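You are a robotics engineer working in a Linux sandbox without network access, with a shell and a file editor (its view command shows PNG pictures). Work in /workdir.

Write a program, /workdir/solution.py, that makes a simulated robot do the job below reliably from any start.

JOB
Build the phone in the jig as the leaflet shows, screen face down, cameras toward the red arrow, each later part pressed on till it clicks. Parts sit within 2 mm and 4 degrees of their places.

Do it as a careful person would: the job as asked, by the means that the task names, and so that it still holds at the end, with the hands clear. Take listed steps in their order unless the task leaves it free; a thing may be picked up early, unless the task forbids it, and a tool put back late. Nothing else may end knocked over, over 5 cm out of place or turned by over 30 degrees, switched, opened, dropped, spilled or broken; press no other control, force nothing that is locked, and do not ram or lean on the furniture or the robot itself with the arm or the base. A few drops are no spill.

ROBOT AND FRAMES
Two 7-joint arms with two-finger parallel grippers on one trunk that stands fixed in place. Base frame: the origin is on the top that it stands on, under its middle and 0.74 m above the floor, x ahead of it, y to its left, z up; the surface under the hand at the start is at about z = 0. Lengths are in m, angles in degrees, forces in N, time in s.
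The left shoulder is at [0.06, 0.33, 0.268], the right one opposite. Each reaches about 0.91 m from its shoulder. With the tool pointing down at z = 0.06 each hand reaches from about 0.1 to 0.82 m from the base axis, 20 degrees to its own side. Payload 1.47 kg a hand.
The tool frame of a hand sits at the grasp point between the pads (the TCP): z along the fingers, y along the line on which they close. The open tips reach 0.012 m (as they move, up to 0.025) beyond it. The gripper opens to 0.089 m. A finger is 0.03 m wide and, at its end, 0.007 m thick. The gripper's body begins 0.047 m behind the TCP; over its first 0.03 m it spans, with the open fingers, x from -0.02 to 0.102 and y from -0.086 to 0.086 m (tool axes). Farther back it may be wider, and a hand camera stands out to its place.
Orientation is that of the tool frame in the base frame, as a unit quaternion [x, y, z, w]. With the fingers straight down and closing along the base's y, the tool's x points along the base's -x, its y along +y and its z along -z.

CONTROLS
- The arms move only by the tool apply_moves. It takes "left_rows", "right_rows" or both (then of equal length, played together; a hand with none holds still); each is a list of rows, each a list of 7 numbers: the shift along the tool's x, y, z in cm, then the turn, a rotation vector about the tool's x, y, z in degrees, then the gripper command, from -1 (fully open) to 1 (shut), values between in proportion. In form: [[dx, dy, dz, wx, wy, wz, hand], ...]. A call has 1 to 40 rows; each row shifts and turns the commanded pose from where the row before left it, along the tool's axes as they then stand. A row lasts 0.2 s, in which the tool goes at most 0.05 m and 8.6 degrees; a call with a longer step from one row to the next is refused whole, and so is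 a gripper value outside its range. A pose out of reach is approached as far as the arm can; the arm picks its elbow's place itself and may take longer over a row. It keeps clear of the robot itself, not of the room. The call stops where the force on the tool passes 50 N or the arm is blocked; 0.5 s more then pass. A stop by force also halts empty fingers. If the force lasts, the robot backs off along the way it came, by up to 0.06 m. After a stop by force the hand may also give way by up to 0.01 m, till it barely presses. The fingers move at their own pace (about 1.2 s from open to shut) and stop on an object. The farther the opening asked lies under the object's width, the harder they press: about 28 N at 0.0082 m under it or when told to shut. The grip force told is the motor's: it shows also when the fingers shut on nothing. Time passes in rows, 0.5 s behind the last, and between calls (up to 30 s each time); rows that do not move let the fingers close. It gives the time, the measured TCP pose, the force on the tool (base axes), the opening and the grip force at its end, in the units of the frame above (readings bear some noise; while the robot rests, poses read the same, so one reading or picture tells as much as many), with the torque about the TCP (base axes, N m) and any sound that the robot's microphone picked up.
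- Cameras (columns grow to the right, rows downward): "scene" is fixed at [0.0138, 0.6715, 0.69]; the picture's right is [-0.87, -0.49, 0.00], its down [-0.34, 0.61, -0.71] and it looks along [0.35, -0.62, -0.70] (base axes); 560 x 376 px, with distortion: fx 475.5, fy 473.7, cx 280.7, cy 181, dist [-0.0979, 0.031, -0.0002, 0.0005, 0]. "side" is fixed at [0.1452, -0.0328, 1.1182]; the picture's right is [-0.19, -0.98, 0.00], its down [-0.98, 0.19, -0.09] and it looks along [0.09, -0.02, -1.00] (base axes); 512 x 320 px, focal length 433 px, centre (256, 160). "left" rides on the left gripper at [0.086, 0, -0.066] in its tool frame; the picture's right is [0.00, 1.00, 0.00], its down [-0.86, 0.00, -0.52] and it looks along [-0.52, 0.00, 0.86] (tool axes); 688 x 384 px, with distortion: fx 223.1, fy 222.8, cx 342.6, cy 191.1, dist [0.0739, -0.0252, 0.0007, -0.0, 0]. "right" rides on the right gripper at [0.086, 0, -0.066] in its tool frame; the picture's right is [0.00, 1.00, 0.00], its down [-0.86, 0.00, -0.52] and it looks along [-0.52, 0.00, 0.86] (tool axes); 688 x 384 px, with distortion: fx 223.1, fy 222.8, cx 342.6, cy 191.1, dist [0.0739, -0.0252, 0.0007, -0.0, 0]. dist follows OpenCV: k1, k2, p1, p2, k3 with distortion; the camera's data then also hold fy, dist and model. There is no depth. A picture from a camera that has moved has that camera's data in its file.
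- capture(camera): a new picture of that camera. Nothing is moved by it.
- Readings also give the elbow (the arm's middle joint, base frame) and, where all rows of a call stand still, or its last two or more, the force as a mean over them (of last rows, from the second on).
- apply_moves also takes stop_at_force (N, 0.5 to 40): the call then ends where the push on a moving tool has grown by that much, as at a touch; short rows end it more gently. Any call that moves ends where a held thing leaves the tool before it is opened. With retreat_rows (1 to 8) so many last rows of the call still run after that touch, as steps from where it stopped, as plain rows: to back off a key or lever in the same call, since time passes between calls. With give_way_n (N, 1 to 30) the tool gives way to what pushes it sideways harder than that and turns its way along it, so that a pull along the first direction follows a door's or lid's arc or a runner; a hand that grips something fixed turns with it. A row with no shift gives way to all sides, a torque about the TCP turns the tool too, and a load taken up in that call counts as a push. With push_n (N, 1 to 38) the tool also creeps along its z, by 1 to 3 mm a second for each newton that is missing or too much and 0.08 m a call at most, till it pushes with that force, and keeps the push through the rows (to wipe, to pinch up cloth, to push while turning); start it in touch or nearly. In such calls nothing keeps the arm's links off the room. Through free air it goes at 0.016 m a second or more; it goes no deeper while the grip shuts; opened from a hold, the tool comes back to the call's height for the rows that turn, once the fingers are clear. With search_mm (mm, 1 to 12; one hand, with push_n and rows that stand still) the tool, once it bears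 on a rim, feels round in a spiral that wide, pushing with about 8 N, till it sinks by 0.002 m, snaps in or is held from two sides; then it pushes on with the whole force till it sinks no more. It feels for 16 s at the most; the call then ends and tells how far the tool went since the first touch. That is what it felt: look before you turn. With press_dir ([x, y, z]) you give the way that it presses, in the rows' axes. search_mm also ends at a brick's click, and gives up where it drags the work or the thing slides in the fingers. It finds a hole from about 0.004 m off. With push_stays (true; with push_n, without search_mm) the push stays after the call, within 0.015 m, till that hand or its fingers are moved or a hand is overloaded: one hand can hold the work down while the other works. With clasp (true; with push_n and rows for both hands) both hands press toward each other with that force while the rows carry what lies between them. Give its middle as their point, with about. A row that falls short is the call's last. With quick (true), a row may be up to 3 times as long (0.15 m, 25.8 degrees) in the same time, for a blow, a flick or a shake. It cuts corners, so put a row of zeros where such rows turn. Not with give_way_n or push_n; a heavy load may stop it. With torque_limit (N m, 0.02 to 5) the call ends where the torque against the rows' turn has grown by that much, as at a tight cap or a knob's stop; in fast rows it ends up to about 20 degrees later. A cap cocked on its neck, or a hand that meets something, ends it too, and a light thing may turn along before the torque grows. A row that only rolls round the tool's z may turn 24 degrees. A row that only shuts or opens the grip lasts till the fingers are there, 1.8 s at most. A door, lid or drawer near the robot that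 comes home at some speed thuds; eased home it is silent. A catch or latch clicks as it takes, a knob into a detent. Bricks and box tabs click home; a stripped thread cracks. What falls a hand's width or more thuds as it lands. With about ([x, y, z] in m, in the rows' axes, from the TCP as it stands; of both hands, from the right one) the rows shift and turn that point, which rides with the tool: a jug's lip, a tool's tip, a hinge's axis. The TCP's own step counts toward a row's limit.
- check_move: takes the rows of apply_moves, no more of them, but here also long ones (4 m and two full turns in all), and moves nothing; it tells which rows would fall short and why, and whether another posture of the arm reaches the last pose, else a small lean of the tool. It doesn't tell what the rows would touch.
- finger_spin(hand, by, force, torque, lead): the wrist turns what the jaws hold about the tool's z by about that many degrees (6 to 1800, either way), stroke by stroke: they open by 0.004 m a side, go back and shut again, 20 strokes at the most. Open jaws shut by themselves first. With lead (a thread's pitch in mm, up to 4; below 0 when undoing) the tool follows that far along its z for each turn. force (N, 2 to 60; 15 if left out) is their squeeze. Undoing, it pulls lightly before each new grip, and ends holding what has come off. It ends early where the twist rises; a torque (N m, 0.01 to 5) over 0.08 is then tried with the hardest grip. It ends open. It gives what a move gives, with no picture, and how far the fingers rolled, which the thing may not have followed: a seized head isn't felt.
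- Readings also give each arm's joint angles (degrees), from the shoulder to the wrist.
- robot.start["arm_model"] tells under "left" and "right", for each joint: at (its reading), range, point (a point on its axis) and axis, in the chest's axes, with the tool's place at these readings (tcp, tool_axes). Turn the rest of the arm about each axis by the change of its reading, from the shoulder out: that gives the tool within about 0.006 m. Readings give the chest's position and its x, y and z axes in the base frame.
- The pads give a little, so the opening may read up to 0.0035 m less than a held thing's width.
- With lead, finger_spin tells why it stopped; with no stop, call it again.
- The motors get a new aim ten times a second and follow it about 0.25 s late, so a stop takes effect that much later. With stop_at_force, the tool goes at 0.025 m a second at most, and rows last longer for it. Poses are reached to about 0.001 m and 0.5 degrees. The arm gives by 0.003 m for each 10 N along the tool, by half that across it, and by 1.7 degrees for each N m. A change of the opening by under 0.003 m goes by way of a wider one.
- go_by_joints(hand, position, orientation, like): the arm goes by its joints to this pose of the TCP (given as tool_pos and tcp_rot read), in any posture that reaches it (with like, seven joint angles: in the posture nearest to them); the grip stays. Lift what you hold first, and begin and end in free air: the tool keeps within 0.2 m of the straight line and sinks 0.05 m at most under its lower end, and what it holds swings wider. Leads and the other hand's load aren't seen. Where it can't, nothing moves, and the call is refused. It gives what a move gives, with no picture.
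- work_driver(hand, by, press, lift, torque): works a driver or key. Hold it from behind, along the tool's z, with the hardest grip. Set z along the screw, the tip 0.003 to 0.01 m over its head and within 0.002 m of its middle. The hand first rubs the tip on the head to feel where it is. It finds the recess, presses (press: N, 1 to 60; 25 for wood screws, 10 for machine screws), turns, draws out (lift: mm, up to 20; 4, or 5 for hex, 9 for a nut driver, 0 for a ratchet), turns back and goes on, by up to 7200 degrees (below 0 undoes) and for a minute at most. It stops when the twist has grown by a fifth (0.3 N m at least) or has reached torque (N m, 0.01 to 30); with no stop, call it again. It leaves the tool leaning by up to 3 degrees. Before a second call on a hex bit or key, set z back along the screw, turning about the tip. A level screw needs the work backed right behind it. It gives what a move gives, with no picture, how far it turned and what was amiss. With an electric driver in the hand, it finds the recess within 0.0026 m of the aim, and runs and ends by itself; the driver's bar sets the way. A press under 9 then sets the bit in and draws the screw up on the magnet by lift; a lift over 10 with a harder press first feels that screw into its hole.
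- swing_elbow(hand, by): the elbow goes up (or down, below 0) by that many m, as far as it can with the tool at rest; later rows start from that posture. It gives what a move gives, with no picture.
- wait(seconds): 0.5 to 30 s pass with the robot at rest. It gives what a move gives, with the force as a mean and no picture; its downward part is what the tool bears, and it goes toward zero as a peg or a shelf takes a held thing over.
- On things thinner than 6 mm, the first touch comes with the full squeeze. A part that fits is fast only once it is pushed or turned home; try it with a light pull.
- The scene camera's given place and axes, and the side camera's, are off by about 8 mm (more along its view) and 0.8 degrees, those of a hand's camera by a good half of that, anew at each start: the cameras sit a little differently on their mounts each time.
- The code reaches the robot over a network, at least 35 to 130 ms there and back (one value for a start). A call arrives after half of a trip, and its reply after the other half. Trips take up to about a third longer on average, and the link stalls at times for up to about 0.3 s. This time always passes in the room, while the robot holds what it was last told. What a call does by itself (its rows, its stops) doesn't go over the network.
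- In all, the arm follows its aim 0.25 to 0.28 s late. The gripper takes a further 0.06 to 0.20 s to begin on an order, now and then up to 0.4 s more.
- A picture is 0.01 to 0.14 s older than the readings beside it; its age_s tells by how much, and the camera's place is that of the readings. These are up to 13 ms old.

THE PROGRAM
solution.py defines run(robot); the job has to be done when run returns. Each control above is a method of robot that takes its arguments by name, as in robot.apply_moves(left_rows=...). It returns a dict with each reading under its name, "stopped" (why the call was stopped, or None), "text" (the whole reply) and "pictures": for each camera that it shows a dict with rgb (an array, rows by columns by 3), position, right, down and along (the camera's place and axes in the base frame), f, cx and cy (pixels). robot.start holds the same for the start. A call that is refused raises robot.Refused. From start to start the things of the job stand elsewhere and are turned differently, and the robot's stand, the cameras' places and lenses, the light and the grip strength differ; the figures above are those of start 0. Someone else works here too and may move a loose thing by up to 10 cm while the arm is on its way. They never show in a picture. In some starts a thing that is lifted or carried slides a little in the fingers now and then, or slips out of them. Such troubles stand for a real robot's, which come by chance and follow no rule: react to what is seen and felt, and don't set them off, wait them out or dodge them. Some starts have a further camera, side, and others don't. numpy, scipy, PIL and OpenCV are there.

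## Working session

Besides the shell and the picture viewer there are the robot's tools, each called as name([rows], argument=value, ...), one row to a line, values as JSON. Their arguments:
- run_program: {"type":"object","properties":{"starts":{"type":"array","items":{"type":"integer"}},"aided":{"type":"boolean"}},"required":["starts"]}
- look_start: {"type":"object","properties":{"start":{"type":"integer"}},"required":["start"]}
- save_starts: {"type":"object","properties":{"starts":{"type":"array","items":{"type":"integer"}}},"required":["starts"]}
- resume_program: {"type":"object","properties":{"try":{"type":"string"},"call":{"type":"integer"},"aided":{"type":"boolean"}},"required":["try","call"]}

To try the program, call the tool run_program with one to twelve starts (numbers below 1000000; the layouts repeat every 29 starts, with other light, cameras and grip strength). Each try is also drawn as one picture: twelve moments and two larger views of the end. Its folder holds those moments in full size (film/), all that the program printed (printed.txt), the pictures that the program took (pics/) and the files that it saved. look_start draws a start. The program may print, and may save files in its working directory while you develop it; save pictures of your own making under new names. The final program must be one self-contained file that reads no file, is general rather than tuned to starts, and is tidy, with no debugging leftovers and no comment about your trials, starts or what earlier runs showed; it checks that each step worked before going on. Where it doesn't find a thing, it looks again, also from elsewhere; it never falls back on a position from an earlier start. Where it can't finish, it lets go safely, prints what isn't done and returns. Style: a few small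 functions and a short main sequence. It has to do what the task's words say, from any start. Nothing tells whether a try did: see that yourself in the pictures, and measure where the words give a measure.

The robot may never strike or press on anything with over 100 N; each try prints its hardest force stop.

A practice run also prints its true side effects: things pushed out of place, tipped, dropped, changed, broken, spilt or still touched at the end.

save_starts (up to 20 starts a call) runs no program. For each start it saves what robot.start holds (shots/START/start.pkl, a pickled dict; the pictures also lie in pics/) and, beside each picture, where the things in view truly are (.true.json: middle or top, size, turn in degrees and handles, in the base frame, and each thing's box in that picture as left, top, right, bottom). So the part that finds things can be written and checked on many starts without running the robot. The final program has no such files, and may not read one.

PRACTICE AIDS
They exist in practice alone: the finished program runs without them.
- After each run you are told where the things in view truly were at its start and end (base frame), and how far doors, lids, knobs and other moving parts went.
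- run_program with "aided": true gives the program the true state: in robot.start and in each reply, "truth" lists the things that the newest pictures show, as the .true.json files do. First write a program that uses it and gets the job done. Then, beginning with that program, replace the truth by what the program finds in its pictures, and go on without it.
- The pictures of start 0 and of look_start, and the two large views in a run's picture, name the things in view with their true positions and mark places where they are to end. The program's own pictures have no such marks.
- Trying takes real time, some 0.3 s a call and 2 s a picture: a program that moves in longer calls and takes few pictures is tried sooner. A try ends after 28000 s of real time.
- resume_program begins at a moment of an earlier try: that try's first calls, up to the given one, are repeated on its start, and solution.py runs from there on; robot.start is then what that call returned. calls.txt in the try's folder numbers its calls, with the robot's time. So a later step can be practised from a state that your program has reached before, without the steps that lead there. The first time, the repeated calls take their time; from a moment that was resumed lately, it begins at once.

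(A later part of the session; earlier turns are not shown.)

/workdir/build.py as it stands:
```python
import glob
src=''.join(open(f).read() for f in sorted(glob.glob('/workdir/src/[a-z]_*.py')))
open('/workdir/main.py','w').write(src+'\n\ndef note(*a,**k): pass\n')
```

```bash
cd /workdir && for s in 97 108; do echo "=========== $s"; awk '/== built board cover/{f=1} f' runs/034_start$s/log.txt | cut -c1-150 | head -48; done
```

```text
=========== 97
875/123 == built board cover cpu 140 t 1283.90
881/125 examined back shell 2 0.68 [218.4 -398.4 5.6] -19.88 0.01 False T[ 218 -398    6] y-20.0 t0 z[ 0 11]
883/125 plan back shell right 5.48 lean 18 0 0 headings -19.88 -89.93 True 0 crowd 0
887/126 before grip 0.50 0.67 [218.4 -398.4 5.6] T[ 218 -398    6] y-20.0 t0 z[ 0 11]
896/126 gripped [0.2 -0.3 0.3] 58.10 16.40
900/127 in hand 0.43 [-1.5 -0.3 -0.2] [-1.5 -0.5 0.1] 58.10 T[313  33  40] y-90.0 t1 z[33 46]
903/127 touch [0.5 -0.2 5.6] [] 0
913/127 touch [0.2 -0.2 5.7] [] 1
916/127 touch [-0.8 0.2 5.7] [] 2
921/127 touch [0.1 -0.2 5.2] [snap] 3
927/127 set down [0.8 -0.4 7.2]
931/127 straightened right 24.06 True
937/129 examined back shell 2 0.37 [218.4 -398.5 8.7] -19.70 0.01 True T[ 218 -398    8] y-20.0 t0 z[ 3 14]
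940/130 examined back shell 3 0.29 [218.0 -398.2 8.2] -19.72 0.01 True T[ 218 -398    8] y-20.0 t0 z[ 3 14]
943/131 near []
945/131 straightened right -13.48 True
948/132 near []
951/133 near []
953/133 straightened right -19.81 True
956/134 near []
959/135 near []
961/135 straightened right -16.43 True
964/136 near []
967/137 near []
970/138 near []
976/139 near []
978/139 straightened left 27.44 True
983/140 near []
989/142 examined back shell 2 0.41 [217.8 -398.3 7.5] -19.50 0.00 False T[ 218 -398    8] y-20.0 t0 z[ 3 14]
992/143 examined back shell 3 0.36 [217.9 -398.1 7.7] -19.40 0.00 False T[ 218 -398    8] y-20.0 t0 z[ 3 14]
998/145 examined back shell 2 0.37 [218.3 -398.4 8.1] -19.43 0.01 False T[ 218 -398    8] y-20.0 t0 z[ 3 14]
1001/146 examined back shell 3 0.36 [218.2 -398.6 7.9] -19.51 0.01 False T[ 218 -398    8] y-20.0 t0 z[ 3 14]
1007/148 examined back shell 2 0.41 [217.7 -398.4 7.9] -19.46 0.00 False T[ 218 -398    8] y-20.0 t0 z[ 3 14]
1010/149 examined back shell 3 0.37 [217.5 -398.6 7.6] -19.66 0.00 False T[ 218 -398    8] y-20.0 t0 z[ 3 14]
1012/149 plan back shell right 7.90 lean 45 0 0 headings -19.66 -89.93 True 0 crowd 0
1016/150 before grip 0.12 0.24 [217.5 -398.5 7.5] T[ 218 -398    8] y-20.0 t0 z[ 3 14]
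1016/150 edges [[1.44 0.40]]
1021/150 gripped [0.2 -0.5 0.4] 58.30 16.50
1026/151 in hand 0.12 [0.2 0.5 0.1] [-0.2 0.8 0.5] 58.30 T[313  29  45] y-90.0 t0 z[39 51]
1029/151 touch [0.3 -0.1 -0.5] [] 0
1030/151 push 3 [-0.1 0.1 -0.2] 5.74 []
1031/151 push 5 [0.0 0.0 0.0] 5.97 []
1035/151 to press back shell
1040/151 press [0.2 -0.5 0.2] 16
1041/151 pressed 3 -1
1042/151 pressed 5 -1
1045/151 straightened right 1.66 True
1056/153 examined back shell 2 0.51 [313.8 28.1 25.5] -90.10 5.07 True T[313  30  22] y-90.0 t0 z[17 28]
=========== 108
746/104 == built board cover cpu 115 t 1111.10
752/106 examined back shell 2 0.84 [405.6 -88.6 9.0] -84.96 3.50 False T[405 -89   9] y-85.0 t3 z[ 0 17]
754/106 plan back shell right 4.26 lean 45 0 0 headings 95.04 91.09 True 0 crowd 8.76
757/107 before grip 0.28 0.78 [405.5 -88.5 9.0] T[405 -89   9] y-85.0 t3 z[ 0 17]
771/107 gripped [0.2 -0.1 0.4] 57.80 20.70
777/107 straightened right 19.78 True
780/108 in hand 0.33 [0.2 0.1 -0.2] [0.6 -0.2 -0.3] 57.80 T[405 -89   9] y-85.0 t3 z[ 0 17]
792/108 touch [0.2 -0.2 2.2] [] 0
793/108 push 3 [0.1 0.2 -0.3] 1.80 []
794/108 push 5 [0.1 0.1 -0.2] 5.13 []
798/108 touch [0.1 -0.1 1.6] [] 1
799/108 push 3 [0.0 -0.4 0.1] 3.36 []
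800/108 push 5 [0.3 0.3 -0.4] 5.62 []
804/108 touch [-0.4 0.6 9.2] [] 2
810/108 touch [0.2 -0.2 2.0] [] 3
811/108 push 3 [0.7 0.3 -0.6] 1.47 []
812/108 push 5 [0.1 0.0 -0.2] 5.37 []
817/108 touch [-0.9 0.4 1.5] [] 4
818/108 push 3 [0.1 0.1 -0.3] 2.59 []
819/108 push 5 [-0.1 -0.2 -0.3] 3.88 [snap pop]
823/108 to press back shell
829/108 press [0.3 0.5 1.2] 15
830/108 pressed 3 1
831/108 pressed 5 1
832/108 to press phone chassis
837/108 press [0.1 -0.5 1.1] 15
838/108 pressed 3 1
839/108 pressed 5 1
840/108 to press pouch battery
846/108 press [-0.3 -0.2 1.2] 15
847/108 pressed 3 1
848/108 pressed 5 1
849/108 to press zoom camera
855/108 press [0.7 0.9 -2.6] 15
856/108 pressed 3 1
857/108 to press mainboard
863/108 press [-0.2 -0.4 0.0] 15
864/108 pressed 3 1
865/108 pressed 5 1
866/108 to press chip shield
872/108 press [-1.2 0.4 0.1] 15
873/108 pressed 3 1
874/108 pressed 5 1
875/108 to press card reader
881/108 press [-0.3 -0.3 0.2] 15
882/108 pressed 3 1
883/108 pressed 5 1
884/108 to press board cover
```

```bash
cd /workdir && for s in 91 98 100 102 104 107 114 115; do echo "=========== $s"; awk '/== built board cover/{f=1} /== built back shell/{f=0} f' runs/034_start$s/log.txt | grep -v -e examined -e straightened -e 'before grip' | cut -c1-150 | head -20; done; cat t58.py t34.py
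```

```text
=========== 91
890/123 == built board cover cpu 126 t 1341.50
900/125 plan back shell right 1.22 lean 18 0 0 headings 138.30 89.75 True 0 crowd 0
907/126 gripped [-0.1 0.1 0.2] 57.80 16.30
911/127 in hand 0.47 [0.1 0.0 -0.1] [-0.8 -0.6 0.3] 57.80 T[ 473 -387    9] y-42.0 t3 z[ 0 18]
923/127 touch [-0.1 0.6 1.6] [] 0
924/127 push 3 [0.1 0.1 -0.2] 3.05 []
925/127 push 5 [-0.3 0.3 -1.0] 2.47 [snap]
=========== 98
782/115 == built board cover cpu 141 t 1167.80
792/117 plan back shell right 3.79 lean 45 0 0 headings -97.87 90.52 True 0 crowd 0
799/118 gripped [-0.4 -0.1 0.1] 58.00 16.40
803/119 in hand 0.33 [0.0 -0.4 0.1] [-0.2 -1.3 0.1] 58.00 T[ 489 -162   12] y82.0 t0 z[ 6 17]
806/119 touch [0.2 -0.1 0.3] [snap] 0
=========== 100
1126/170 == built board cover cpu 184 t 1732.20
1138/172 plan back shell left 3.27 lean 18 0 0 headings 159.15 89.98 True 0 crowd 0
1154/173 gripped [0.2 -0.6 -0.2] 58.00 17.20
1158/174 in hand 0.35 [0.8 0.1 0.4] [0.1 0.4 0.1] 58.00 T[313  30  43] y-90.0 t0 z[37 49]
1160/174 touch [-0.4 -0.2 3.9] [] 0
1161/174 push 3 [0.5 -1.4 -3.0] 4.46 [snap]
=========== 102
790/113 == built board cover cpu 124 t 1187.20
805/115 plan back shell left 8.64 lean 18 0 0 headings 89.14 -90.05 True 0 crowd 21.36
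815/116 gripped [0.2 -0.7 -0.2] 58.10 16.10
820/117 in hand 0.41 [-0.2 -0.1 0.4] [-0.2 -0.2 -0.0] 58.10 T[313  29  46] y-90.0 t0 z[40 51]
823/117 touch [-0.4 0.2 0.3] [snap] 0
=========== 104
975/129 == built board cover cpu 135 t 1410.80
987/131 plan back shell right 2.97 lean 30 0 0 headings 143.17 90.01 True 0 crowd 0
1004/132 gripped [0.1 -0.3 0.2] 58.30 13.70
1010/133 in hand 0.33 [0.2 -0.4 1.0] [-0.1 0.6 0.4] 58.30 T[263 134  44] y-90.0 t1 z[37 51]
1014/133 touch [1.0 0.2 3.2] [] 0
1015/133 push 3 [-0.4 0.5 -0.9] 3.46 [snap]
=========== 107
762/105 == built board cover cpu 119 t 1112.00
770/107 plan back shell right 4.30 lean 30 0 0 headings 101.49 90.36 True 0 crowd 0
787/108 gripped [-0.5 -0.2 -0.1] 58.00 16.70
792/109 in hand 0.14 [-0.3 0.5 0.2] [0.9 2.4 -0.1] 58.00
796/109 touch [1.2 -0.4 3.3] [] 0
797/109 push 3 [0.5 0.5 -2.1] 3.48 []
798/109 push 3 [0.0 0.0 0.0] 3.33 []
799/109 push 5 [-0.4 0.1 -0.7] 2.72 [snap]
=========== 114
956/133 == built board cover cpu 143 t 1378.30
964/135 plan back shell right 0.91 lean 30 0 0 headings 81.28 90.00 True 0 crowd 0
981/136 gripped [0.1 0.6 0.2] 58.20 20.60
985/137 in hand 0.44 [-1.0 -0.1 0.5] [0.6 0.4 0.0] 58.20 T[312  30  42] y-90.0 t0 z[36 48]
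988/137 touch [-0.5 0.7 1.9] [] 0
989/137 push 3 [0.1 0.2 -0.1] 2.91 []
990/137 push 5 [-0.4 0.0 -0.9] 3.93 [snap]
=========== 115
1034/146 == built board cover cpu 152 t 1556.80
1045/148 plan back shell right 1.78 lean 30 0 0 headings 90.16 90.10 True 0 crowd 0
1058/149 gripped [0.5 0.2 -0.0] 58.20 15.70
1062/150 in hand 0.06 [0.2 0.1 0.2] [2.0 -0.5 -0.4] 58.20 T[313  31  46] y-90.0 t0 z[40 51]
1074/150 touch [0.3 0.7 8.1] [] 0
1077/150 touch [0.1 -2.1 8.2] [] 1
1081/150 touch [-0.3 0.7 7.3] [] 2
1085/150 touch [0.9 0.5 8.4] [] 3
1090/150 touch [-0.8 -0.1 0.9] [] 4
1091/150 push 3 [0.2 0.1 -0.2] 3.70 []
1092/150 push 5 [0.1 0.0 0.0] 6.29 []
1097/150 touch [0.4 0.2 1.0] [] 5
1098/150 push 3 [0.1 0.1 -0.1] 2.29 []
1099/150 push 5 [-0.3 0.1 -1.1] 4.48 [snap]
import pickle,sys,glob,re,numpy as np
from main import *
name=sys.argv[2]; part={p.name:p for p in PARTS}[name]
def f(v,n=1): return ' '.join('%.*f'%(n,x) for x in v)
for run in sorted(sum((glob.glob('runs/'+g) for g in sys.argv[1].split(',')),[])):
    log=open(run+'/log.txt').read(); m=re.search(r'plan %s.*True.*\n(?:.*\n)*?(\d+)/\d+ touch'%name,log)
    if not m: continue
    L=pickle.load(open(run+'/lite.pkl','rb')); b=pickle.load(open(run+'/state_0.pkl','rb')); i=int(m.group(1)); out=[]
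    for j in range(i-1,i+4):
        nm,k,r=L[j]
        if 'give_way_n' in k: break
        h='left' if 'left_rows' in k else 'right'; a=[a for a in b.arms if a.side==h][0]; a.read(r); J=a.jig[:3,:3].T
        F=J@r[h+'_force']; M=J@r[h+'_torque']*1000; P=apply(inv(a.jig),a.T[:3,3])-part.seat; M=M+np.cross(P,F); Y=J@a.T[:3,1]; Y*=np.sign(Y[1])
        if j<i: out.append('yaw%.1f roll%.1f'%(-np.degrees(Y[0]),np.degrees(Y[2]))); continue
        out.append(('yaw%.1f '%-np.degrees(Y[0]) if j==i else '')+'F %s @%s %s'%(f(F),f([-M[1]/F[2],M[0]/F[2]],0) if F[2]>1 else '',''.join(w[0].upper() for w in re.findall('snap|pop',' '.join(re.findall('heard.*',r['text']))))))
    print(run[-2:],' | '.join(out))
import rec,glob,re,numpy as np,pickle,collections
# compact copies of the records, without pictures
for run in sorted(glob.glob('runs/033_*')):
    f=open(run+'/rec.pkl','rb'); out=[]
    while len(out)<4000:
        try: n,k,r=pickle.load(f)
        except Exception: break
        r={a:b for a,b in r.items() if a not in('pictures','arm_model')}; r['text']='\n'.join(l for l in r['text'].split('\n') if not re.match(r'(time|left_|right_|chest|left joints|right joints)',l)); out.append((n,k,r))
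    pickle.dump(out,open(run+'/lite.pkl','wb'))
```

```bash
cd /workdir && export OMP_NUM_THREADS=1 OPENBLAS_NUM_THREADS=1 && sed -i 's/033/034/' t34.py && time python t34.py && python build.py && python t58.py '034_*' 'back shell' | cut -c1-260; echo; python t58.py '034_*' 'speaker cover' | cut -c1-200; cat off.py; cat wrapper.py; cat cfg.json
```

```text
00 yaw-0.4 roll0.3 | yaw-0.5 F 2.4 0.2 -0.5 @  | F 1.5 0.1 4.2 @-38 -10 S
02 yaw-0.0 roll-0.2 | yaw-0.2 F 0.3 0.3 -1.6 @ S
04 yaw-0.1 roll0.0 | yaw-0.0 F -0.5 -0.2 1.2 @16 31  | F 1.0 -0.3 3.3 @-4 12 S
07 yaw0.5 roll-0.1 | yaw0.5 F -1.0 0.3 -0.2 @  | F 0.6 0.4 3.4 @-15 -9  | F 0.4 -0.1 3.3 @-10 -10  | F -1.7 -0.3 2.1 @51 -0 S
08 yaw1.0 roll0.2 | yaw1.1 F -0.7 -0.1 0.9 @  | F 0.0 0.6 1.7 @18 -53  | F -0.7 0.9 5.0 @11 -24  | F 0.1 -0.2 0.3 @ 
14 yaw-0.2 roll-0.1 | yaw-0.2 F 0.1 0.2 1.1 @-28 50  | F 0.8 -0.1 2.8 @-11 6  | F 1.4 -1.8 3.2 @-18 27 S
15 yaw0.2 roll0.1 | yaw0.2 F 0.4 0.4 0.1 @  | F 0.8 0.3 0.3 @  | F -0.1 -0.5 -0.3 @  | F -0.3 0.7 1.3 @3 0 
91 yaw-0.0 roll0.0 | yaw-0.0 F 0.4 -1.0 0.5 @  | F 0.5 -0.2 3.0 @5 3  | F 0.4 -0.8 2.3 @-3 24 S
92 yaw1.4 roll-0.1 | yaw1.4 F 0.2 -0.3 1.1 @-50 -6  | F -0.4 0.3 -0.6 @  | F -0.1 0.4 1.5 @7 -19  | F -0.3 0.1 -0.4 @ 
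95 yaw-0.1 roll-0.2 | yaw-0.1 F 0.5 -0.6 0.6 @  | F -0.1 -1.0 -0.4 @  | F -0.7 0.4 0.2 @  | F -0.1 -0.9 0.5 @ 
97 yaw0.1 roll-0.2 | yaw0.1 F -0.2 0.0 1.9 @20 15  | F -0.2 -0.7 -0.2 @  | F -1.2 -0.4 0.8 @  | F -0.4 -0.1 -0.5 @ 
98 yaw0.2 roll-0.0 | yaw0.2 F -0.5 -1.2 -1.4 @ S

00 yaw0.2 roll0.4 | yaw0.2 F -0.1 -1.1 -1.1 @ S
02 yaw-0.1 roll-0.2 | yaw-0.1 F -1.0 -0.8 -1.3 @ S
04 yaw-0.3 roll-0.0 | yaw-0.3 F -1.1 -1.7 0.3 @ S
07 yaw0.1 roll-0.2 | yaw0.1 F -2.6 0.6 -0.9 @ S
08 yaw1.0 roll0.1 | yaw1.0 F -0.3 0.3 1.5 @-2 -18  | F -1.8 0.6 3.2 @-21 -20 S
14 yaw-0.2 roll0.4 | yaw-0.1 F -2.3 1.7 -0.8 @ S
15 yaw0.2 roll0.1 | yaw0.1 F 0.1 -0.2 -0.7 @ S
91 yaw0.2 roll0.1 | yaw0.2 F -0.1 -0.2 0.8 @  | F -0.8 -1.1 3.2 @-4 4 S
92 yaw1.8 roll-0.4 | yaw1.7 F -0.2 -0.4 -0.8 @ S
95 yaw-0.4 roll0.1 | yaw-0.4 F 0.1 -0.5 1.6 @3 10  | F -0.3 -0.5 3.6 @-9 5  | F -0.6 -0.6 3.9 @-3 3 
97 yaw-0.2 roll0.0 | yaw-0.3 F -0.1 0.3 1.5 @-20 -13  | F -0.3 -0.6 2.4 @-2 -22  | F -1.9 -0.1 4.7 @3 -36 S
98 yaw0.4 roll-0.4 | yaw0.4 F -2.8 -1.5 -1.8 @ S
import rec,sys,numpy as np,devlib,cv2,glob,json,pickle,time
from main import *
np.set_printoptions(suppress=True,linewidth=220,precision=2)
class Fake:
    def __init__(s,start): s.start=start
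def replay(run):
    R=rec.load(f'/workdir/runs/{run}/rec.pkl'); fk=Fake(R[0][2]); arms={h:Arm(fk,h,None,[]) for h in ('left','right')}; V=[]; truth={}
    for i,(n,k,r) in enumerate(R):
        if isinstance(r,dict) and 'left_tool_pos' in r:
            for a in arms.values(): a.read(r)
        if isinstance(r,dict):
            for t in r.get('truth',[]) or []: truth={**truth,t['name']:t}
        if n=='capture':
            v=View(rec.unpack(r)['pictures'][k['camera']],arms[k['camera']]); v.call=i; v.truth=truth; v.tag=k.get('tag'); V.append(v)
    return arms,V,R
def top(v,x0,y0,nx,ny,mm,z=0):
    X,Y=np.meshgrid(x0+np.arange(nx)*mm,y0+np.arange(ny)[::-1]*mm); uv=v.project(np.stack([X,Y,X*0+z],-1)).astype(np.float32)
    return cv2.remap(v.rgb,uv[...,0],uv[...,1],cv2.INTER_CUBIC)
def crop(v,P,r,size=110):
    d=P-v.T[:3,3]; D=np.linalg.norm(d); d/=D; x=v.T[:3,0]-d*(v.T[:3,0]@d); x/=np.linalg.norm(x); y=np.cross(d,x)
    g=np.linspace(-r,r,size); Q=P+g[None,:,None]*x+g[:,None,None]*y
    uv=v.project(Q).astype(np.float32); return cv2.remap(v.rgb,uv[...,0],uv[...,1],cv2.INTER_CUBIC)
def tagged(run):
    arms,V,R=replay(run); tags=pickle.load(open(f'/workdir/runs/{run}/tags.pkl','rb'))
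    for v,t in zip(V,tags): v.tag=t
    return arms,V
def calibrated(run):
    arms,V=tagged(run)
    for h,(T,X,b) in pickle.load(open(f'/workdir/runs/{run}/cal.pkl','rb')).items(): arms[h].jig,arms[h].mount,arms[h].blur=T,X,b
    for a in arms.values():
        ps=[Patch(JIG.model,v,a.jig,2) for v in V if v.tag=='jig' and v.arm is a]; [p.compare(inv(p.view.T)@a.jig) for p in ps]
        c=np.median([p.colours[JIG.model.shades.index(('cream',2,True))-1] for p in ps],0); c=c/[1,.98,.87]; a.cast=c/c.mean()
    return arms,V
def overlay(p,scale=3):
    im=np.zeros_like(p.image); im[p.edges]=p.errors
    return cv2.resize(np.hstack([p.image,p.shares@p.colours,128+3*im]).clip(0,255).astype(np.uint8),None,fx=scale,fy=scale,interpolation=cv2.INTER_NEAREST)
def tpose(t):
    T=pose(*(np.array(t['centre'][:2])*1000),t['foot_top_z'][0]*1000,t['yaw']); return T
def rect(v,T,half,res,z):
    xs=(np.arange(int(2*half[0]*res))+.5)/res-half[0]; ys=half[1]-(np.arange(int(2*half[1]*res))+.5)/res
    X,Y=np.meshgrid(xs,ys); uv=v.project(apply(T,np.stack([X,Y,X*0+z],-1))).astype(np.float32)
    return devlib.ticks(cv2.remap(v.rgb,uv[...,0],uv[...,1],cv2.INTER_CUBIC),half,res)
def from_state(run,state='0'):
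    arms,V,R=replay(run); b=pickle.load(open(f'/workdir/runs/{run}/state_{state}.pkl','rb'))
    for a in b.arms:
        o=arms[a.side]; o.jig,o.mount,o.blur,o.cast=a.jig,a.mount,a.blur,a.cast
    return arms,{v.call:v for v in V},R,b
PN={p.name:p for p in PARTS}
def grid(ims,w=1500):
    rows=[[]]
    for im in ims:
        if rows[-1] and sum(i.shape[1]+4 for i in rows[-1])+im.shape[1]>w: rows.append([])
        rows[-1].append(im)
    out=[]
    for r in rows:
        h=max(i.shape[0] for i in r); x=np.hstack([np.pad(i,((0,h-i.shape[0]+4),(0,4),(0,0))) for i in r]); out.append(np.pad(x,((0,0),(0,max(0,w+8-x.shape[1])),(0,0)))[:,:w+8])
    return np.vstack(out)
def save(im,name): cv2.imwrite('/workdir/v/'+name,im[...,::-1])
def load(run,upto):
    f=open(f'/workdir/runs/{run}/rec.pkl','rb'); b=pickle.load(open(f'/workdir/runs/{run}/state_0.pkl','rb')); V={}; arms={a.side:a for a in b.arms}; truth={}
    b.arms[0].room.gaps=b.arms[0].room.gaps.astype(np.float32)
    for i in range(upto+1):
        try: n,k,r=pickle.load(f)
        except Exception: break
        if 'left_tool_pos' in r:
            for a in b.arms: a.read(r)
        for t in r.get('truth',[]) or []: truth={**truth,t['name']:t}
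        if n=='capture': V[i]=View(rec.unpack(r)['pictures'][k['camera']],arms[k['camera']]); V[i].truth=truth
    b.spots={PN[p.name]:[Sighting(PN[p.name],x.T,x.score) for x in s] for p,s in b.spots.items()}
    return b,V
import sys; sys.path.insert(0,'/workdir')
import dev
def run(robot): dev.run(robot)
{"exp":"x6.py","limit":2100,"attempts":7}
real	0m3.800s
user	0m2.806s
sys	0m0.618s
```

```bash
cd /workdir && for s in 92 95 108 115; do echo "=========== $s"; grep -e ' chassis \[' runs/034_start$s/log.txt; awk '/== built pouch/{f=1} /== built board cover/{f=0} f' runs/034_start$s/log.txt | grep -v -e examined -e straightened -e 'before grip' -e near -e gripped | cut -c1-150 | tail -16; done
```

```text
=========== 92
281/55 chassis [0.1 0.3] 1.58 [0.53 0.52 0.71] T[313  80  18] y-88.0 t0 z[17 20]
918/132 == built pouch battery cpu 133 t 1398.20
933/134 plan speaker cover left 0.81 lean 30 0 0 headings -140.03 -88.44 True 0 crowd 0
951/136 in hand 0.72 [1.2 0.2 -0.7] [-0.2 -2.3 0.2] 53.10 T[313  32  39] y-88.0 t0 z[36 43]
963/136 touch [-0.7 -0.1 0.6] [snap] 0
967/136 == built speaker cover cpu 136 t 1478.30
983/138 plan board cover right 4.42 lean 18 0 0 headings 10.92 -88.33 True 1 crowd 0
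1002/140 in hand 0.64 [0.8 0.1 -0.8] [0.6 -0.8 -0.1] 53.00 T[311 115  37] y-88.0 t0 z[34 41]
1009/140 touch [-0.8 0.3 0.4] [] 0
1010/140 push 3 [-0.2 -0.4 -1.3] 4.30 [snap]
=========== 95
228/51 chassis [-0.3 0.5] 0.02 [0.72 0.72 0.70] T[213  80  18] y-90.0 t0 z[17 20]
837/107 push 5 [0.2 0.4 -0.2] 5.48 []
842/107 touch [-0.2 -0.6 2.1] [] 3
843/107 push 3 [0.3 -0.3 -0.3] 3.24 []
844/107 push 5 [0.2 0.0 -0.2] 5.85 []
850/107 touch [-0.3 -0.5 1.9] [] 4
851/107 push 3 [0.1 0.3 -0.3] 3.00 []
852/107 push 5 [0.1 0.2 -0.2] 5.86 []
857/107 touch [0.3 -0.6 2.0] [] 5
858/107 push 3 [0.0 0.3 -0.4] 4.81 []
859/107 push 5 [0.1 0.2 -0.3] 5.25 []
865/107 touch [-0.2 -0.7 1.7] [] 6
866/107 push 3 [0.3 -0.2 -0.2] 3.70 []
867/107 push 5 [0.1 0.4 -0.2] 7.14 []
871/107 touch [0.1 -1.7 1.8] [] 7
872/107 push 3 [0.1 -0.1 -0.3] 3.39 []
873/107 push 5 [0.1 0.0 -1.2] 5.95 [snap]
=========== 108
229/48 chassis [-0.4 -0.5] 1.00 [0.60 0.66 0.53] T[263 -20  18] y-89.0 t0 z[17 20]
666/96 == built pouch battery cpu 107 t 989.50
681/98 plan speaker cover left 1.81 lean 18 0 0 headings 13.93 -88.91 True 0 crowd 0
696/100 in hand 0.72 [0.4 0.1 -0.5] [-0.3 0.8 -0.1] 53.20 T[264 -67  38] y-89.0 t0 z[35 42]
699/100 touch [0.2 0.5 0.8] [] 0
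700/100 push 3 [-0.1 0.7 -0.8] 3.72 [snap]
704/100 == built speaker cover cpu 110 t 1048.80
714/102 plan board cover right 4.00 lean 30 0 0 headings -27.83 91.09 True 0 crowd 0
738/104 in hand 0.53 [-0.9 -0.2 -0.1] [0.5 -0.4 0.1] 53.40 T[262  18  39] y-89.0 t1 z[35 43]
742/104 touch [-0.5 -0.0 0.4] [snap] 0
=========== 115
364/69 chassis [-0.4 -0.1] 0.05 [0.48 0.77 0.73] T[313  30  18] y-90.0 t0 z[17 20]
951/138 == built pouch battery cpu 147 t 1446.20
961/140 plan speaker cover left 7.12 lean 45 0 0 headings 27.50 -89.98 True 0 crowd 0
974/142 in hand 0.75 [0.6 -0.1 -0.6] [0.5 -3.2 -0.6] 52.90 T[314 -17  38] y90.0 t0 z[35 41]
986/142 touch [-0.3 0.1 -0.2] [snap] 0
990/142 == built speaker cover cpu 149 t 1499.80
1003/144 plan board cover right 2.83 lean 18 0 0 headings 162.58 -89.90 True 0 crowd 0
1018/146 in hand 0.52 [0.0 0.5 -0.1] [0.7 -0.0 0.4] 53.00 T[314  67  42] y-90.0 t0 z[38 45]
1030/146 touch [-0.0 -0.3 0.3] [snap] 0
```

```bash
cd /workdir && awk '/== built pouch/{f=1} /== built board cover/{f=0} f' runs/034_start95/log.txt | grep -v -e straightened -e 'before grip' -e near  | cut -c1-150 | head -40; grep -B3 -e '== built' runs/034_start95/log.txt | grep -e touch -e built -e search| cut -c1-100 | head -40; cat dev.py; cat mk.py; cat tail.txt
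```

```text
738/99 == built pouch battery cpu 117 t 1100.90
746/101 examined speaker cover 2 1.07 [39.8 175.6 3.4] 117.18 0.00 False T[ 39 176   3] y-63.0 t0 z[0 6]
748/101 plan speaker cover left 3.21 lean 45 0 0 headings -62.82 -89.94 True 0 crowd 3.92
759/102 gripped [-0.6 -0.4 0.3] 53.50 16.10
764/103 in hand 0.85 [0.1 -0.0 -0.2] [0.5 1.1 0.3] 53.50 T[212  31  41] y-90.0 t7 z[37 45]
767/103 touch [0.2 0.8 -0.2] [] 0
768/103 push 3 [0.0 0.0 -0.3] 3.65 []
769/103 push 5 [0.1 -0.2 -0.2] 3.99 []
773/103 to press speaker cover
778/103 press [0.1 0.4 0.5] 14
779/103 == built speaker cover cpu 120 t 1169.40
792/105 examined board cover 2 1.02 [324.3 -326.1 3.7] 126.42 0.01 False T[ 324 -326    4] y127.0 t0 z[0 7]
794/105 plan board cover right 2.29 lean 18 0 0 headings 126.42 -89.88 True 0 crowd 0
811/106 gripped [0.1 -0.7 0.4] 53.20 16.60
815/107 in hand 0.59 [0.3 0.2 -0.1] [1.1 -1.2 0.3] 53.20 T[215 116  40] y-90.0 t0 z[36 43]
819/107 touch [0.3 -0.6 2.1] [] 0
820/107 push 3 [0.1 0.0 -0.3] 4.59 []
821/107 push 5 [0.0 0.1 -0.1] 6.14 []
828/107 touch [-0.5 -0.6 2.1] [] 1
829/107 push 3 [0.2 0.3 -0.2] 2.74 []
830/107 push 5 [-0.1 0.1 -0.5] 6.06 []
835/107 touch [-0.0 -0.1 2.6] [] 2
836/107 push 3 [0.1 0.3 -0.9] 3.64 []
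837/107 push 5 [0.2 0.4 -0.2] 5.48 []
842/107 touch [-0.2 -0.6 2.1] [] 3
843/107 push 3 [0.3 -0.3 -0.3] 3.24 []
844/107 push 5 [0.2 0.0 -0.2] 5.85 []
850/107 touch [-0.3 -0.5 1.9] [] 4
851/107 push 3 [0.1 0.3 -0.3] 3.00 []
852/107 push 5 [0.1 0.2 -0.2] 5.86 []
857/107 touch [0.3 -0.6 2.0] [] 5
858/107 push 3 [0.0 0.3 -0.4] 4.81 []
859/107 push 5 [0.1 0.2 -0.3] 5.25 []
865/107 touch [-0.2 -0.7 1.7] [] 6
866/107 push 3 [0.3 -0.2 -0.2] 3.70 []
867/107 push 5 [0.1 0.4 -0.2] 7.14 []
871/107 touch [0.1 -1.7 1.8] [] 7
872/107 push 3 [0.1 -0.1 -0.3] 3.39 []
873/107 push 5 [0.1 0.0 -1.2] 5.95 [snap]
180/43 touch [0.0 0.1 0.9] []
181/43 search [-0.3 0.1 0.7] [] True 57.90
188/44 == built touch screen cpu 81 t 356.20
228/51 == built phone chassis cpu 87 t 412.80
258/55 touch [0.2 -0.7 0.4] [snap]
262/55 == built selfie camera cpu 89 t 463.50
299/59 == built earpiece cpu 91 t 514.20
325/63 touch [0.6 1.1 1.9] [snap]
329/63 == built headphone socket cpu 94 t 560.40
363/67 search [-0.4 -0.4 0.3] [snap pop] True 9.20
373/67 == built port board cpu 96 t 615.00
401/71 touch [0.4 0.2 0.7] [snap]
405/71 == built vibration motor cpu 97 t 658.40
432/75 touch [0.0 0.0 1.5] []
437/75 == built loudspeaker cpu 100 t 704.90
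494/79 == built mainboard cpu 104 t 774.40
523/83 touch [0.2 -0.9 0.5] [snap]
533/83 == built zoom camera cpu 107 t 833.70
558/87 touch [-0.2 0.1 1.3] []
563/87 == built wide camera cpu 109 t 865.10
601/91 == built card reader cpu 111 t 917.40
639/95 == built chip shield cpu 113 t 968.00
738/99 == built pouch battery cpu 117 t 1100.90
779/103 == built speaker cover cpu 120 t 1169.40
871/107 touch [0.1 -1.7 1.8] [] 7
877/107 == built board cover cpu 124 t 1292.60
import main,rec,time,os,pickle,re,json,traceback,numpy as np
def fmt(a):
    if isinstance(a,(float,np.floating)): return '%.2f'%a
    if isinstance(a,np.ndarray): return '['+' '.join('%.1f'%v for v in a.ravel())+']'
    if isinstance(a,(list,tuple)): return '['+' '.join(fmt(v) for v in a)+']'
    return str(a)[:140]
def run(robot):
    cfg=json.load(open('/workdir/cfg.json')); robot=rec.Rec(robot); log=open('log.txt','w')
    def note(*a,truth=None):
        t=robot.truth.get(truth); e=' T%s y%s t%s z%s'%(np.round(np.array(t['centre'])*1000).astype(int),t['yaw'],t['tilt'],np.round(np.array(t['foot_top_z'])*1000).astype(int)) if t else ''
        print('%d/%d'%(robot.count,robot.n.get('capture',0)),' '.join(fmt(v) for v in a)+e,file=log,flush=True)
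    main.note=note; main.ATTEMPTS=cfg.get('attempts',14); main.TIME_LIMIT=cfg.get('limit',3000); start=int(os.getcwd().split('start')[-1])
    def save(b,name):
        for a in b.arms: a.robot=None
        r=b.arms[0].room; g=r.gaps; r.gaps=np.clip(g,-127,127).astype(np.int8)
        v=b.views; b.views=[]; pickle.dump(b,open('state_%s.pkl'%name,'wb')); r.gaps=g; b.views=v
        for a in b.arms: a.robot=robot
        note('== saved',name,'cpu %.0f'%time.process_time())
    try:
        if robot.start['time']>0:
            b=pickle.load(open('/workdir/runs/'+cfg['state'],'rb')); b.arms[0].room.gaps=b.arms[0].room.gaps.astype(np.float32); P={p.name:p for p in main.PARTS}
            b.spots={P[p.name]:[main.Sighting(P[p.name],x.T,x.score) for x in s] for p,s in b.spots.items()}; b.built=[P[p.name] for p in b.built]
            for a in b.arms: a.robot=robot; a.read(robot.start)
        elif cfg.get('bare'): b=main.Bench(robot)
        elif cfg.get('fast'):
            b=main.Bench(robot); main.find_jig(b)
            for a in b.arms[::-1]: main.calibrate(b,a)
            T=pickle.load(open('/workdir/truths.pkl','rb'))[start%29]; b.free=np.full(main.MAP.shape[:2],200.); b.free[0,0]=0
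            for p in main.PARTS:
                t=T.get(p.name); b.spots[p]=[main.Sighting(p,main.pose(t['centre'][0]*1000,t['centre'][1]*1000,t['foot_top_z'][0]*1000,t['yaw']),.6)] if t else []
            save(b,'0')
        else:
            b=main.Bench(robot); main.prepare(b); save(b,'0')
        if cfg.get('exp'):
            g=dict(vars(main)); g.update(main=main,start=start,bench=b,robot=robot,note=note,cfg=cfg,P={p.name:p for p in main.PARTS}); exec(open('/workdir/'+cfg['exp']).read(),g); log.flush(); robot.report(); return
        for i,p in enumerate(main.PARTS[:cfg.get('upto',18)]):
            if p in b.built: continue
            if p.two_faced and start in cfg.get('flip',[]): b.spots[p][0].T=p.flipped(b.spots[p][0].T)
            try: main.install(b,p); note('== built',p.name,'cpu %.0f'%time.process_time(),'t',robot.last['time'])
            except main.Trouble as e:
                note('GAVE UP',e); print('GAVE UP',e); main.recover(b)
                if i in(0,1,8,16) or 'latch' in str(e) or 'time' in str(e): break
        for a in b.arms: a.park()
    except Exception:
        note('FAILED'); traceback.print_exc(file=log); print(traceback.format_exc()[-200:])
    log.flush(); robot.report(); import resource; print('MB',resource.getrusage(0).ru_maxrss//1000)
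import glob,sys,re
src=''.join(open(f).read() for f in sorted(glob.glob('/workdir/src/[a-z]_*.py')))
if sys.argv[1]=='dev': out=src+open('/workdir/tail.txt').read()
else: out=re.sub(r'^ *note\(.*\n','',src,flags=re.M)
compile(out,'solution.py','exec'); open(sys.argv[2] if len(sys.argv)>2 else '/workdir/solution.py','w').write(out); print(out.count('\n'),'lines')


import pickle, sys, time, traceback, types
_run, _prepare, _install = run, prepare, install


def _pack(r):
    r = dict(r)
    if r.get('pictures'):
        r['pictures'] = {k: {**p, 'rgb': cv2.imencode('.png', p['rgb'])[1]} for k, p in r['pictures'].items()}
    return r


class _Rec:
    def __init__(s, robot):
        s.r, s.start, s.Refused, s.f, s.n, s.last, s.truth, s.count = robot, robot.start, robot.Refused, open('rec.pkl', 'wb'), {}, robot.start, {}, 0
        s.log = open('log.txt', 'w')
        pickle.dump(('start', {}, _pack(robot.start)), s.f)

    def __getattr__(s, name):
        def f(**k):
            r = getattr(s.r, name)(**k)
            s.n[name] = s.n.get(name, 0) + 1
            pickle.dump((name, k, _pack(r)), s.f); s.f.flush(); s.count += 1
            if 'left_tool_pos' in r: s.last = r
            for t in r.get('truth', []) or []: s.truth[t['name']] = t
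            return r
        return f


def _fmt(a):
    if isinstance(a, (float, np.floating)): return '%.2f' % a
    if isinstance(a, np.ndarray): return '[' + ' '.join('%.1f' % v for v in a.ravel()) + ']'
    if isinstance(a, (list, tuple)): return '[' + ' '.join(_fmt(v) for v in a) + ']'
    return str(a)[:140]


def note(*a, truth=None):
    t = _R.truth.get(truth)
    e = ' T%s y%s t%s z%s' % (np.round(np.array(t['centre']) * 1000).astype(int), t['yaw'], t['tilt'], np.round(np.array(t['foot_top_z']) * 1000).astype(int)) if t else ''
    print('%d/%d' % (_R.count, _R.n.get('capture', 0)), ' '.join(_fmt(v) for v in a) + e, file=_R.log, flush=True)


def prepare(b):
    _prepare(b)
    with suppress(Exception):
        sys.modules['main'] = m = types.ModuleType('main')
        for k, v in list(globals().items()):
            if isinstance(v, type) and v.__module__ == _Rec.__module__ and v is not _Rec:
                v.__module__ = 'main'; setattr(m, k, v)
    r, v = b.arms[0].room, b.views
    g, r.gaps, b.views = r.gaps, np.clip(r.gaps, -127, 127).astype(np.int8), []
    for a in b.arms: a.robot = None
    with suppress(Exception):
        pickle.dump(b, open('state_0.pkl', 'wb'))
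    r.gaps, b.views = g, v
    for a in b.arms: a.robot = _R
    note('== saved cpu %.0f' % time.process_time())


def install(b, p):
    try:
        _install(b, p)
        note('== built', p.name, 'cpu %.0f' % time.process_time(), 't', _R.last['time'])
    except Trouble as e:
        note('GAVE UP', e)
        raise


def run(robot):
    global _R, TIME_LIMIT
    _R, TIME_LIMIT = _Rec(robot), 3200
    try:
        _run(_R)
    except Exception:
        note('FAILED'); traceback.print_exc(file=_R.log); print(traceback.format_exc()[-200:])
    _R.log.flush()
    print(_R.count, 'calls, cpu %.0f' % time.process_time(), 'time', _R.last['time'])
```

```bash
cd /workdir && cat src/e_bench.py
```

```text
# ---------------------------------------------------------------- the bench

SURE, FAIR, LEAST = 0.43, 0.28, 0.17  # scores of a sighting
KNOWN = 0.9  # the score of a place where something is known to lie
MAP_CELL = 5
MAP = plane(pose(330, 40), (250, 140), MAP_CELL)


class Bench:
    """What is known of the work place: the jig, the free table, and where each part may lie."""

    def __init__(self, robot):
        room = Room(300)
        self.spots, self.built, self.sounds, self.free = {}, [], [], None
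        self.views, self.vacated = [], []  # the first pictures of the table, and the parts taken from it since
        self.offset = pose()  # how far the chassis lies from its place in the jig
        self.arms = [Arm(robot, side, room, self.sounds) for side in BASES]

    def nearest(self, point):
        return sorted(self.arms, key=lambda arm: norm(arm.base - point))

    def use(self, arm):
        for other in self.arms:
            if other is not arm and not other.parked:
                other.park()
        return arm

    def look(self, point, height, *earlier, **options):
        """A picture of the point by the nearer arm that can take it."""
        for extra, arm in product((0, 40, 100), self.nearest(point)):
            if norm(arm.base - point) < 750:
                view = self.use(arm).look(np.array(point, float), height + extra, earlier, **options)
                if view:
                    return view
        raise Trouble(f'cannot look at {np.round(point)}')

    def look_round(self, point, height):
        """Three pictures of the point from different sides."""
        views = []
        for _ in range(3):
            views.append(self.look(point, height, *views, slants=(22, 35)))
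        return views

    def is_open(self, points):
        """Which of the points have free air over them."""
        return self.arms[0].room.gap(points * [1, 1, 0] + [0, 0, 50]) > 12

    def seats(self, part, arm):
        return [arm.jig @ self.offset @ pose(*part.seat, yaw) for yaw in np.arange(part.symmetry) * 360 / part.symmetry]

    def standing(self, arm):
        """The jig and what is built in it, as (model, pose)."""
        return [(part.model, self.seats(part, arm)[0]) for part in [JIG] + self.built]

    def slack(self):
        """How many of the built parts have not been heard to latch, or have popped off again."""
        return len(self.built) - 1 - self.snaps() + self.sounds.count('pop')

    def snaps(self):
        return self.sounds.count('snap')

    def waiting(self, but=None):
        """The other loose parts, where they most likely lie."""
        return [spots[0] for part, spots in self.spots.items() if spots and part is not but and part not in self.built]

    def expect(self, part, T, surely=False):
        """Notes where the part was last seen, or surely was."""
        self.spots[part] = [Sighting(part, T, 1)] if surely else [Sighting(part, T, KNOWN)] + [spot for spot in self.spots[part] if spot.score < KNOWN]


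def find_jig(bench):
    """Looks over the table from high up for the jig, and for what stands in the way of the arms."""
    for shift in (0, -120):
        views = [bench.look((x + shift, y, 0), 320, leans=(31,))
                 for x, y in ((450, 150), (480, 450), (300, 400), (300, -350), (480, -330), (450, -40))]
        sheets = [Sheet([view], pose(*view.T[:2, 3], 12), (900, 900), JIG.grain) for view in views]
        found = match(JIG, sheets, 1)[0]
        note('jig', found.score, found.centre, yaw_of(found.T))
        if found.score > 0.25:
            room = Room(found.centre[0] + 110, views)
            for arm in bench.arms:
                arm.room, arm.jig = room, pose(*found.centre[:2], 0, yaw_of(found.T))
            return
    raise Trouble('the jig was not found')


def calibrate(bench, arm):
    """Fits the jig's pose and the camera's place on the hand to pictures of the jig from all round."""
    azimuth, spread, mount_spread = arm.polar(arm.jig)[1], [15, 15, 0.01, 0.01, 0.01, 5], [5, 5, 8, 0.6, 0.6, 0.6]
    views = [bench.use(arm).look(apply(arm.jig, [0, 0, 14]), 45, leans=(lean,), headings=azimuth + side + np.array([-20, 0, 20]))
             for side, lean in ((60, 45), (120, 0), (180, -10), (240, 45), (300, 0))]
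    views = [view for view in views if view]
    if len(views) < 3:
        raise Trouble(f'the {arm.side} hand cannot look at the jig')
    T = match(JIG, [Sheet(views, raised(arm.jig, 14), (300, 300), JIG.grain)], 1)[0].T
    T, _ = fit(JIG.model, views, pose(*T[:2, 3], 0, yaw_of(T)), spread, ((6, 1.5, 6), (3, 1.2, 4), (2, 1, 3)), mount_spread)

    def redness(end):
        samples = [view.sample(plane(end @ pose(-81, 0, 5.9), (10, 6), 1), 1) for view in views]
        return sum(np.sum(seen * (image[..., 0] - image[..., 1])) for image, seen in samples)

    T = max((T, T @ turn(z=180)), key=redness)

    def misfit(sigma):
        arm.blur = sigma
        return sum(np.log(patch.variance) for patch in fit(JIG.model, views[:3], T, spread, ((1, 0.5, 1),))[1])

    arm.blur = min((0.4, 0.6, 0.8, 1.1, 1.5), key=misfit)
    arm.jig, patches = fit(JIG.model, views, T, spread, ((1, 0.5, 4),), mount_spread)
    cream = np.median([patch.colours[JIG.model.shades.index(('cream', 2, True)) - 1] for patch in patches], 0) / COLOURS['cream']
    arm.cast = cream / cream.mean()
    note('calibrated', arm.side, len(views), arm.jig[:3, 3], yaw_of(arm.jig), untwist(inv(CAMERA) @ arm.mount)[:3], arm.blur, [likeness(arm.jig, p) for p in patches])


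def distinct(sightings):
    """The likeliest sighting at each place."""
    spots = []
    for spot in likeliest(sightings):
        if all(spot.apart(other) > 8 + spot.part.length / 3 for other in spots):
            spots.append(spot)
    return spots


def overview(view, grain):
    return Sheet([view], pose(*view.T[:2, 3], 11, yaw_of(view.tool)), (380, 560), grain)


def survey(bench, missing=None):
    """Takes pictures till the whole table within reach is seen, and notes where the parts may lie."""
    points, views = MAP.reshape(-1, 3), []
    unseen = ((np.min([norm(points - base, axis=1) for base in BASES.values()], 0) < 610) & (points[:, 0] > 20)
              & (np.abs(points[:, 1] - 40) < 580) & bench.is_open(points)).reshape(MAP.shape[:2])
    votes = np.zeros(unseen.shape)
    while unseen.sum() > 15 and len(views) < 22:
        own_side = (MAP[..., 1] > 0) == (bench.arms[1].parked)
        wanted = unseen * own_side if (unseen * own_side).sum() > 8 else unseen
        cell = np.unravel_index(np.argmax(blur(np.float32(wanted), 14) * wanted), unseen.shape)
        unseen &= norm(MAP - MAP[cell], axis=2) > 20
        try:
            views.append(bench.look(MAP[cell], 90, leans=(31,)))
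        except Trouble:
            continue
        seen = (views[-1].sample(MAP + [0, 0, 8], 1)[1] > 0) & (norm((MAP - views[-1].T[:3, 3])[..., :2], axis=2) < 1.3 * views[-1].T[2, 3])
        votes += seen * (views[-1].sees_table(points, 1.35).reshape(seen.shape) - 0.4)
        unseen &= ~seen
    bench.free = ndimage.distance_transform_edt(np.pad(votes > 0, 1))[1:-1, 1:-1] * MAP_CELL
    bench.views = bench.views or views
    taken, seen = [], {part: [] for part in sorted(PARTS, key=lambda part: -part.length) if part not in bench.built}
    for k, grain in product(range(0, len(views), 6), {part.grain for part in seen}):
        sheets = [overview(view, grain) for view in views[k:k + 6]]
        for part in seen:
            seen[part] += match(part, sheets, 5, part.attitudes if part is missing else None) if part.grain == grain else []
    for part in seen:
        spots = [spot for spot in distinct(seen[part]) if bench.is_open(spot.centre[None])[0]]
        for spot in spots:
            spot.score *= 0.6 if any(covers(other, spot.centre) for other in taken) else 1
        bench.spots[part] = likeliest(spots)[:10]
        taken += bench.spots[part][:int(part.length > 17)]
    note('survey', len(views), unseen.sum())


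def covers(spot, points, margin=2):
    return np.all(np.abs(apply(inv(spot.T), points)[..., :2]) < spot.part.model.size[:2] / 2 + margin, axis=-1)


def overlap(points, model, T):
    return model.buries(apply(inv(T), points)).max()


def sunk(bench, found):
    """How deep the part would lie in the table, the jig or the phone."""
    solids = bench.standing(found.views[0].arm) if found.part.length < 50 else []
    return max([-found.foot[2]] + [overlap(found.foot[None], *solid) for solid in solids])


def inspect(bench, spot):
    """Looks closely at a place where a part may lie."""
    part, point, known = spot.part, spot.centre, spot.score >= KNOWN
    height, side = 30 + max(0, part.length - 40) / 2, 2 * part.length + 50
    views = [bench.look(point, height, slants=(22, 35))]
    if not known or part.length > 60:
        spots = distinct(match(part, [Sheet(views, pose(*point[:2], point[2] + 2), (side, side), 0.7 * part.grain)], 2))
        point = max(spots, key=lambda spot: spot.score - norm(spot.centre - point) / 200).centre if spots else point
    for _ in range(2):
        views = views + [bench.look(point, height, *views, slants=(22, 35))]
        found = examine(part, views, point, known or not spot.upright)
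        found.score *= (1.3 if known and found.apart(spot) < 15 else 1) / (1 + max(0, sunk(bench, found) / 1.5 - 1) ** 2)
        note('examined', part.name, len(views), found.score, found.centre, yaw_of(found.T), np.degrees(np.arccos(found.T[2, 2])), known, truth=part.name)
        if found.score < 0.12 or found.score > 0.5 and found.upright and (levelled(found.T)[1] < 1 or part.length > 30):
            break
        point = found.centre
    if found.score > LEAST and is_something_else(bench, found):
        found.score = 0
    return found


def is_something_else(bench, found):
    """Whether what was found is only a piece of a larger part."""
    for spot in bench.waiting():
        if spot.part.model.size[:2].prod() > found.part.model.size[:2].prod() and covers(spot, found.centre, 6):
            rival = examine(spot.part, found.views, spot.centre)
            note('rival', spot.part.name, rival.score, covers(rival, found.centre, -1), overlap(found.foot[None], rival.part.model, rival.T))
            within = covers(rival, found.centre, -1) and overlap(found.foot[None], rival.part.model, rival.T) > 1.2
            if within and rival.upright and rival.score > max(SURE, 0.8 * found.score):
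                return True
    return False


def novelties(bench, part, before, after):
    """The places where something has turned up between two pictures taken from the same pose."""
    grid = plane(pose(*after.T[:2, 3], 8), (440, 440), 1)
    (old, old_seen), (new, new_seen) = (view.sample(grid, 1) for view in (before, after))
    old, new, near = tones(old), tones(new), np.ones((3, 3))
    excess = np.maximum(new - cv2.dilate(old, near), 0) + np.maximum(cv2.erode(old, near) - new, 0)
    change = blur(norm(excess, axis=2) * old_seen * new_seen, 2.5)
    changed = change > 1.2
    changed[changed] = bench.is_open(grid[changed])
    for known in bench.vacated + bench.waiting(but=part) + [Sighting(SCREEN, bench.arms[0].jig, 1)] * bool(bench.built):
        changed[changed] = ~covers(known, grid[changed], 8)
    blobs, count = ndimage.label(ndimage.binary_dilation(changed, iterations=3))
    cells = [changed & (blobs == k + 1) for k in range(count)]
    height = 5 + part.length / 5 * (part.length < 60)
    return likeliest(Sighting(part, pose(*grid[blob].mean(0)[:2], height), KNOWN + change[blob].max() / 1000)
                     for blob in cells if blob.sum() > part.length)[:3]


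def places(bench, part):
    """Where to look for the part: at its likeliest place, where the table has changed round there,
    and wherever else it seems to lie."""
    spots, alike = bench.spots[part], []
    if spots and part.length > 30 and abs(spots[0].T[2, 2]) < 0.5:  # left on its edge, it will have fallen flat
        yield Sighting(part, pose(*spots[0].centre[:2]), FAIR)
    yield from spots[:1]
    near = sorted(bench.views, key=lambda view: norm((view.T[:3, 3] - spots[0].centre)[:2])) if spots else []
    for old in near[:3 if len(spots) > 1 else 10]:
        bench.use(old.arm).straighten()
        if old.arm.go(old.tool):
            view = old.arm.shoot()
            note('near', [(spot.centre[:2], (spot.score - KNOWN) * 1000) for spot in novelties(bench, part, old, view)])
            yield from novelties(bench, part, old, view)
            alike += match(part, [overview(view, part.grain)], 5, part.attitudes)
    alike = [replace(spot, score=min(spot.score + 0.1, 0.8)) for spot in distinct(alike) if spot.apart(spots[0]) < 140]
    yield from likeliest(spots[1:] + alike)[:8]


def search(bench, part, failed):
    """The best sighting of the part, from close looks at one place after another."""
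    tried, best = [], Sighting(part, pose(), 0)
    for spot in places(bench, part):
        if all(spot.apart(other) > 10 or spot.score >= KNOWN > other.score for other in tried):
            tried.append(spot)
            with suppress(Trouble):
                found = inspect(bench, spot)
                if found.score < SURE and spot.score < 1:
                    found.score *= 0.8 ** sum(norm((T[:3, 3] - found.centre)[:2]) < 25 for T in failed)
                best = likeliest([best, found])[0]
        if best.score > (SURE if len(tried) < 4 else FAIR + 0.07) or len(tried) > 11:
            break
    return best


def label_on_top(found):
    """Above 0 if the pictures show print on the part's top, or none under it."""
    middle = plane(moved_to(found.T, found.centre), (22, 22), 1)
    return sum(view.sight(found.centre) @ found.T[:3, 2] * (roughness([view], middle).mean() - 0.05) for view in found.views)


def locate(bench, part, failed=()):
    """Finds the part, if need be by looking all over the table again."""
    expected = bench.spots[part][0].T if bench.spots[part] else pose()
    for attempt in range(3):
        if attempt:
            survey(bench, part)
        found = search(bench, part, failed if attempt < 2 else ())
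        if found.score > (LEAST if part.length < 30 else FAIR):
            as_expected = found.T[:3, 2] @ (expected[:3, 2] + [0, 0, 0.01])
            if part.two_faced and (label_on_top(found) if part.labelled else as_expected) < 0:
                found.T = part.flipped(found.T)
            bench.expect(part, found.T)
            return found
    raise Trouble(f'the {part.name} was not found')
```

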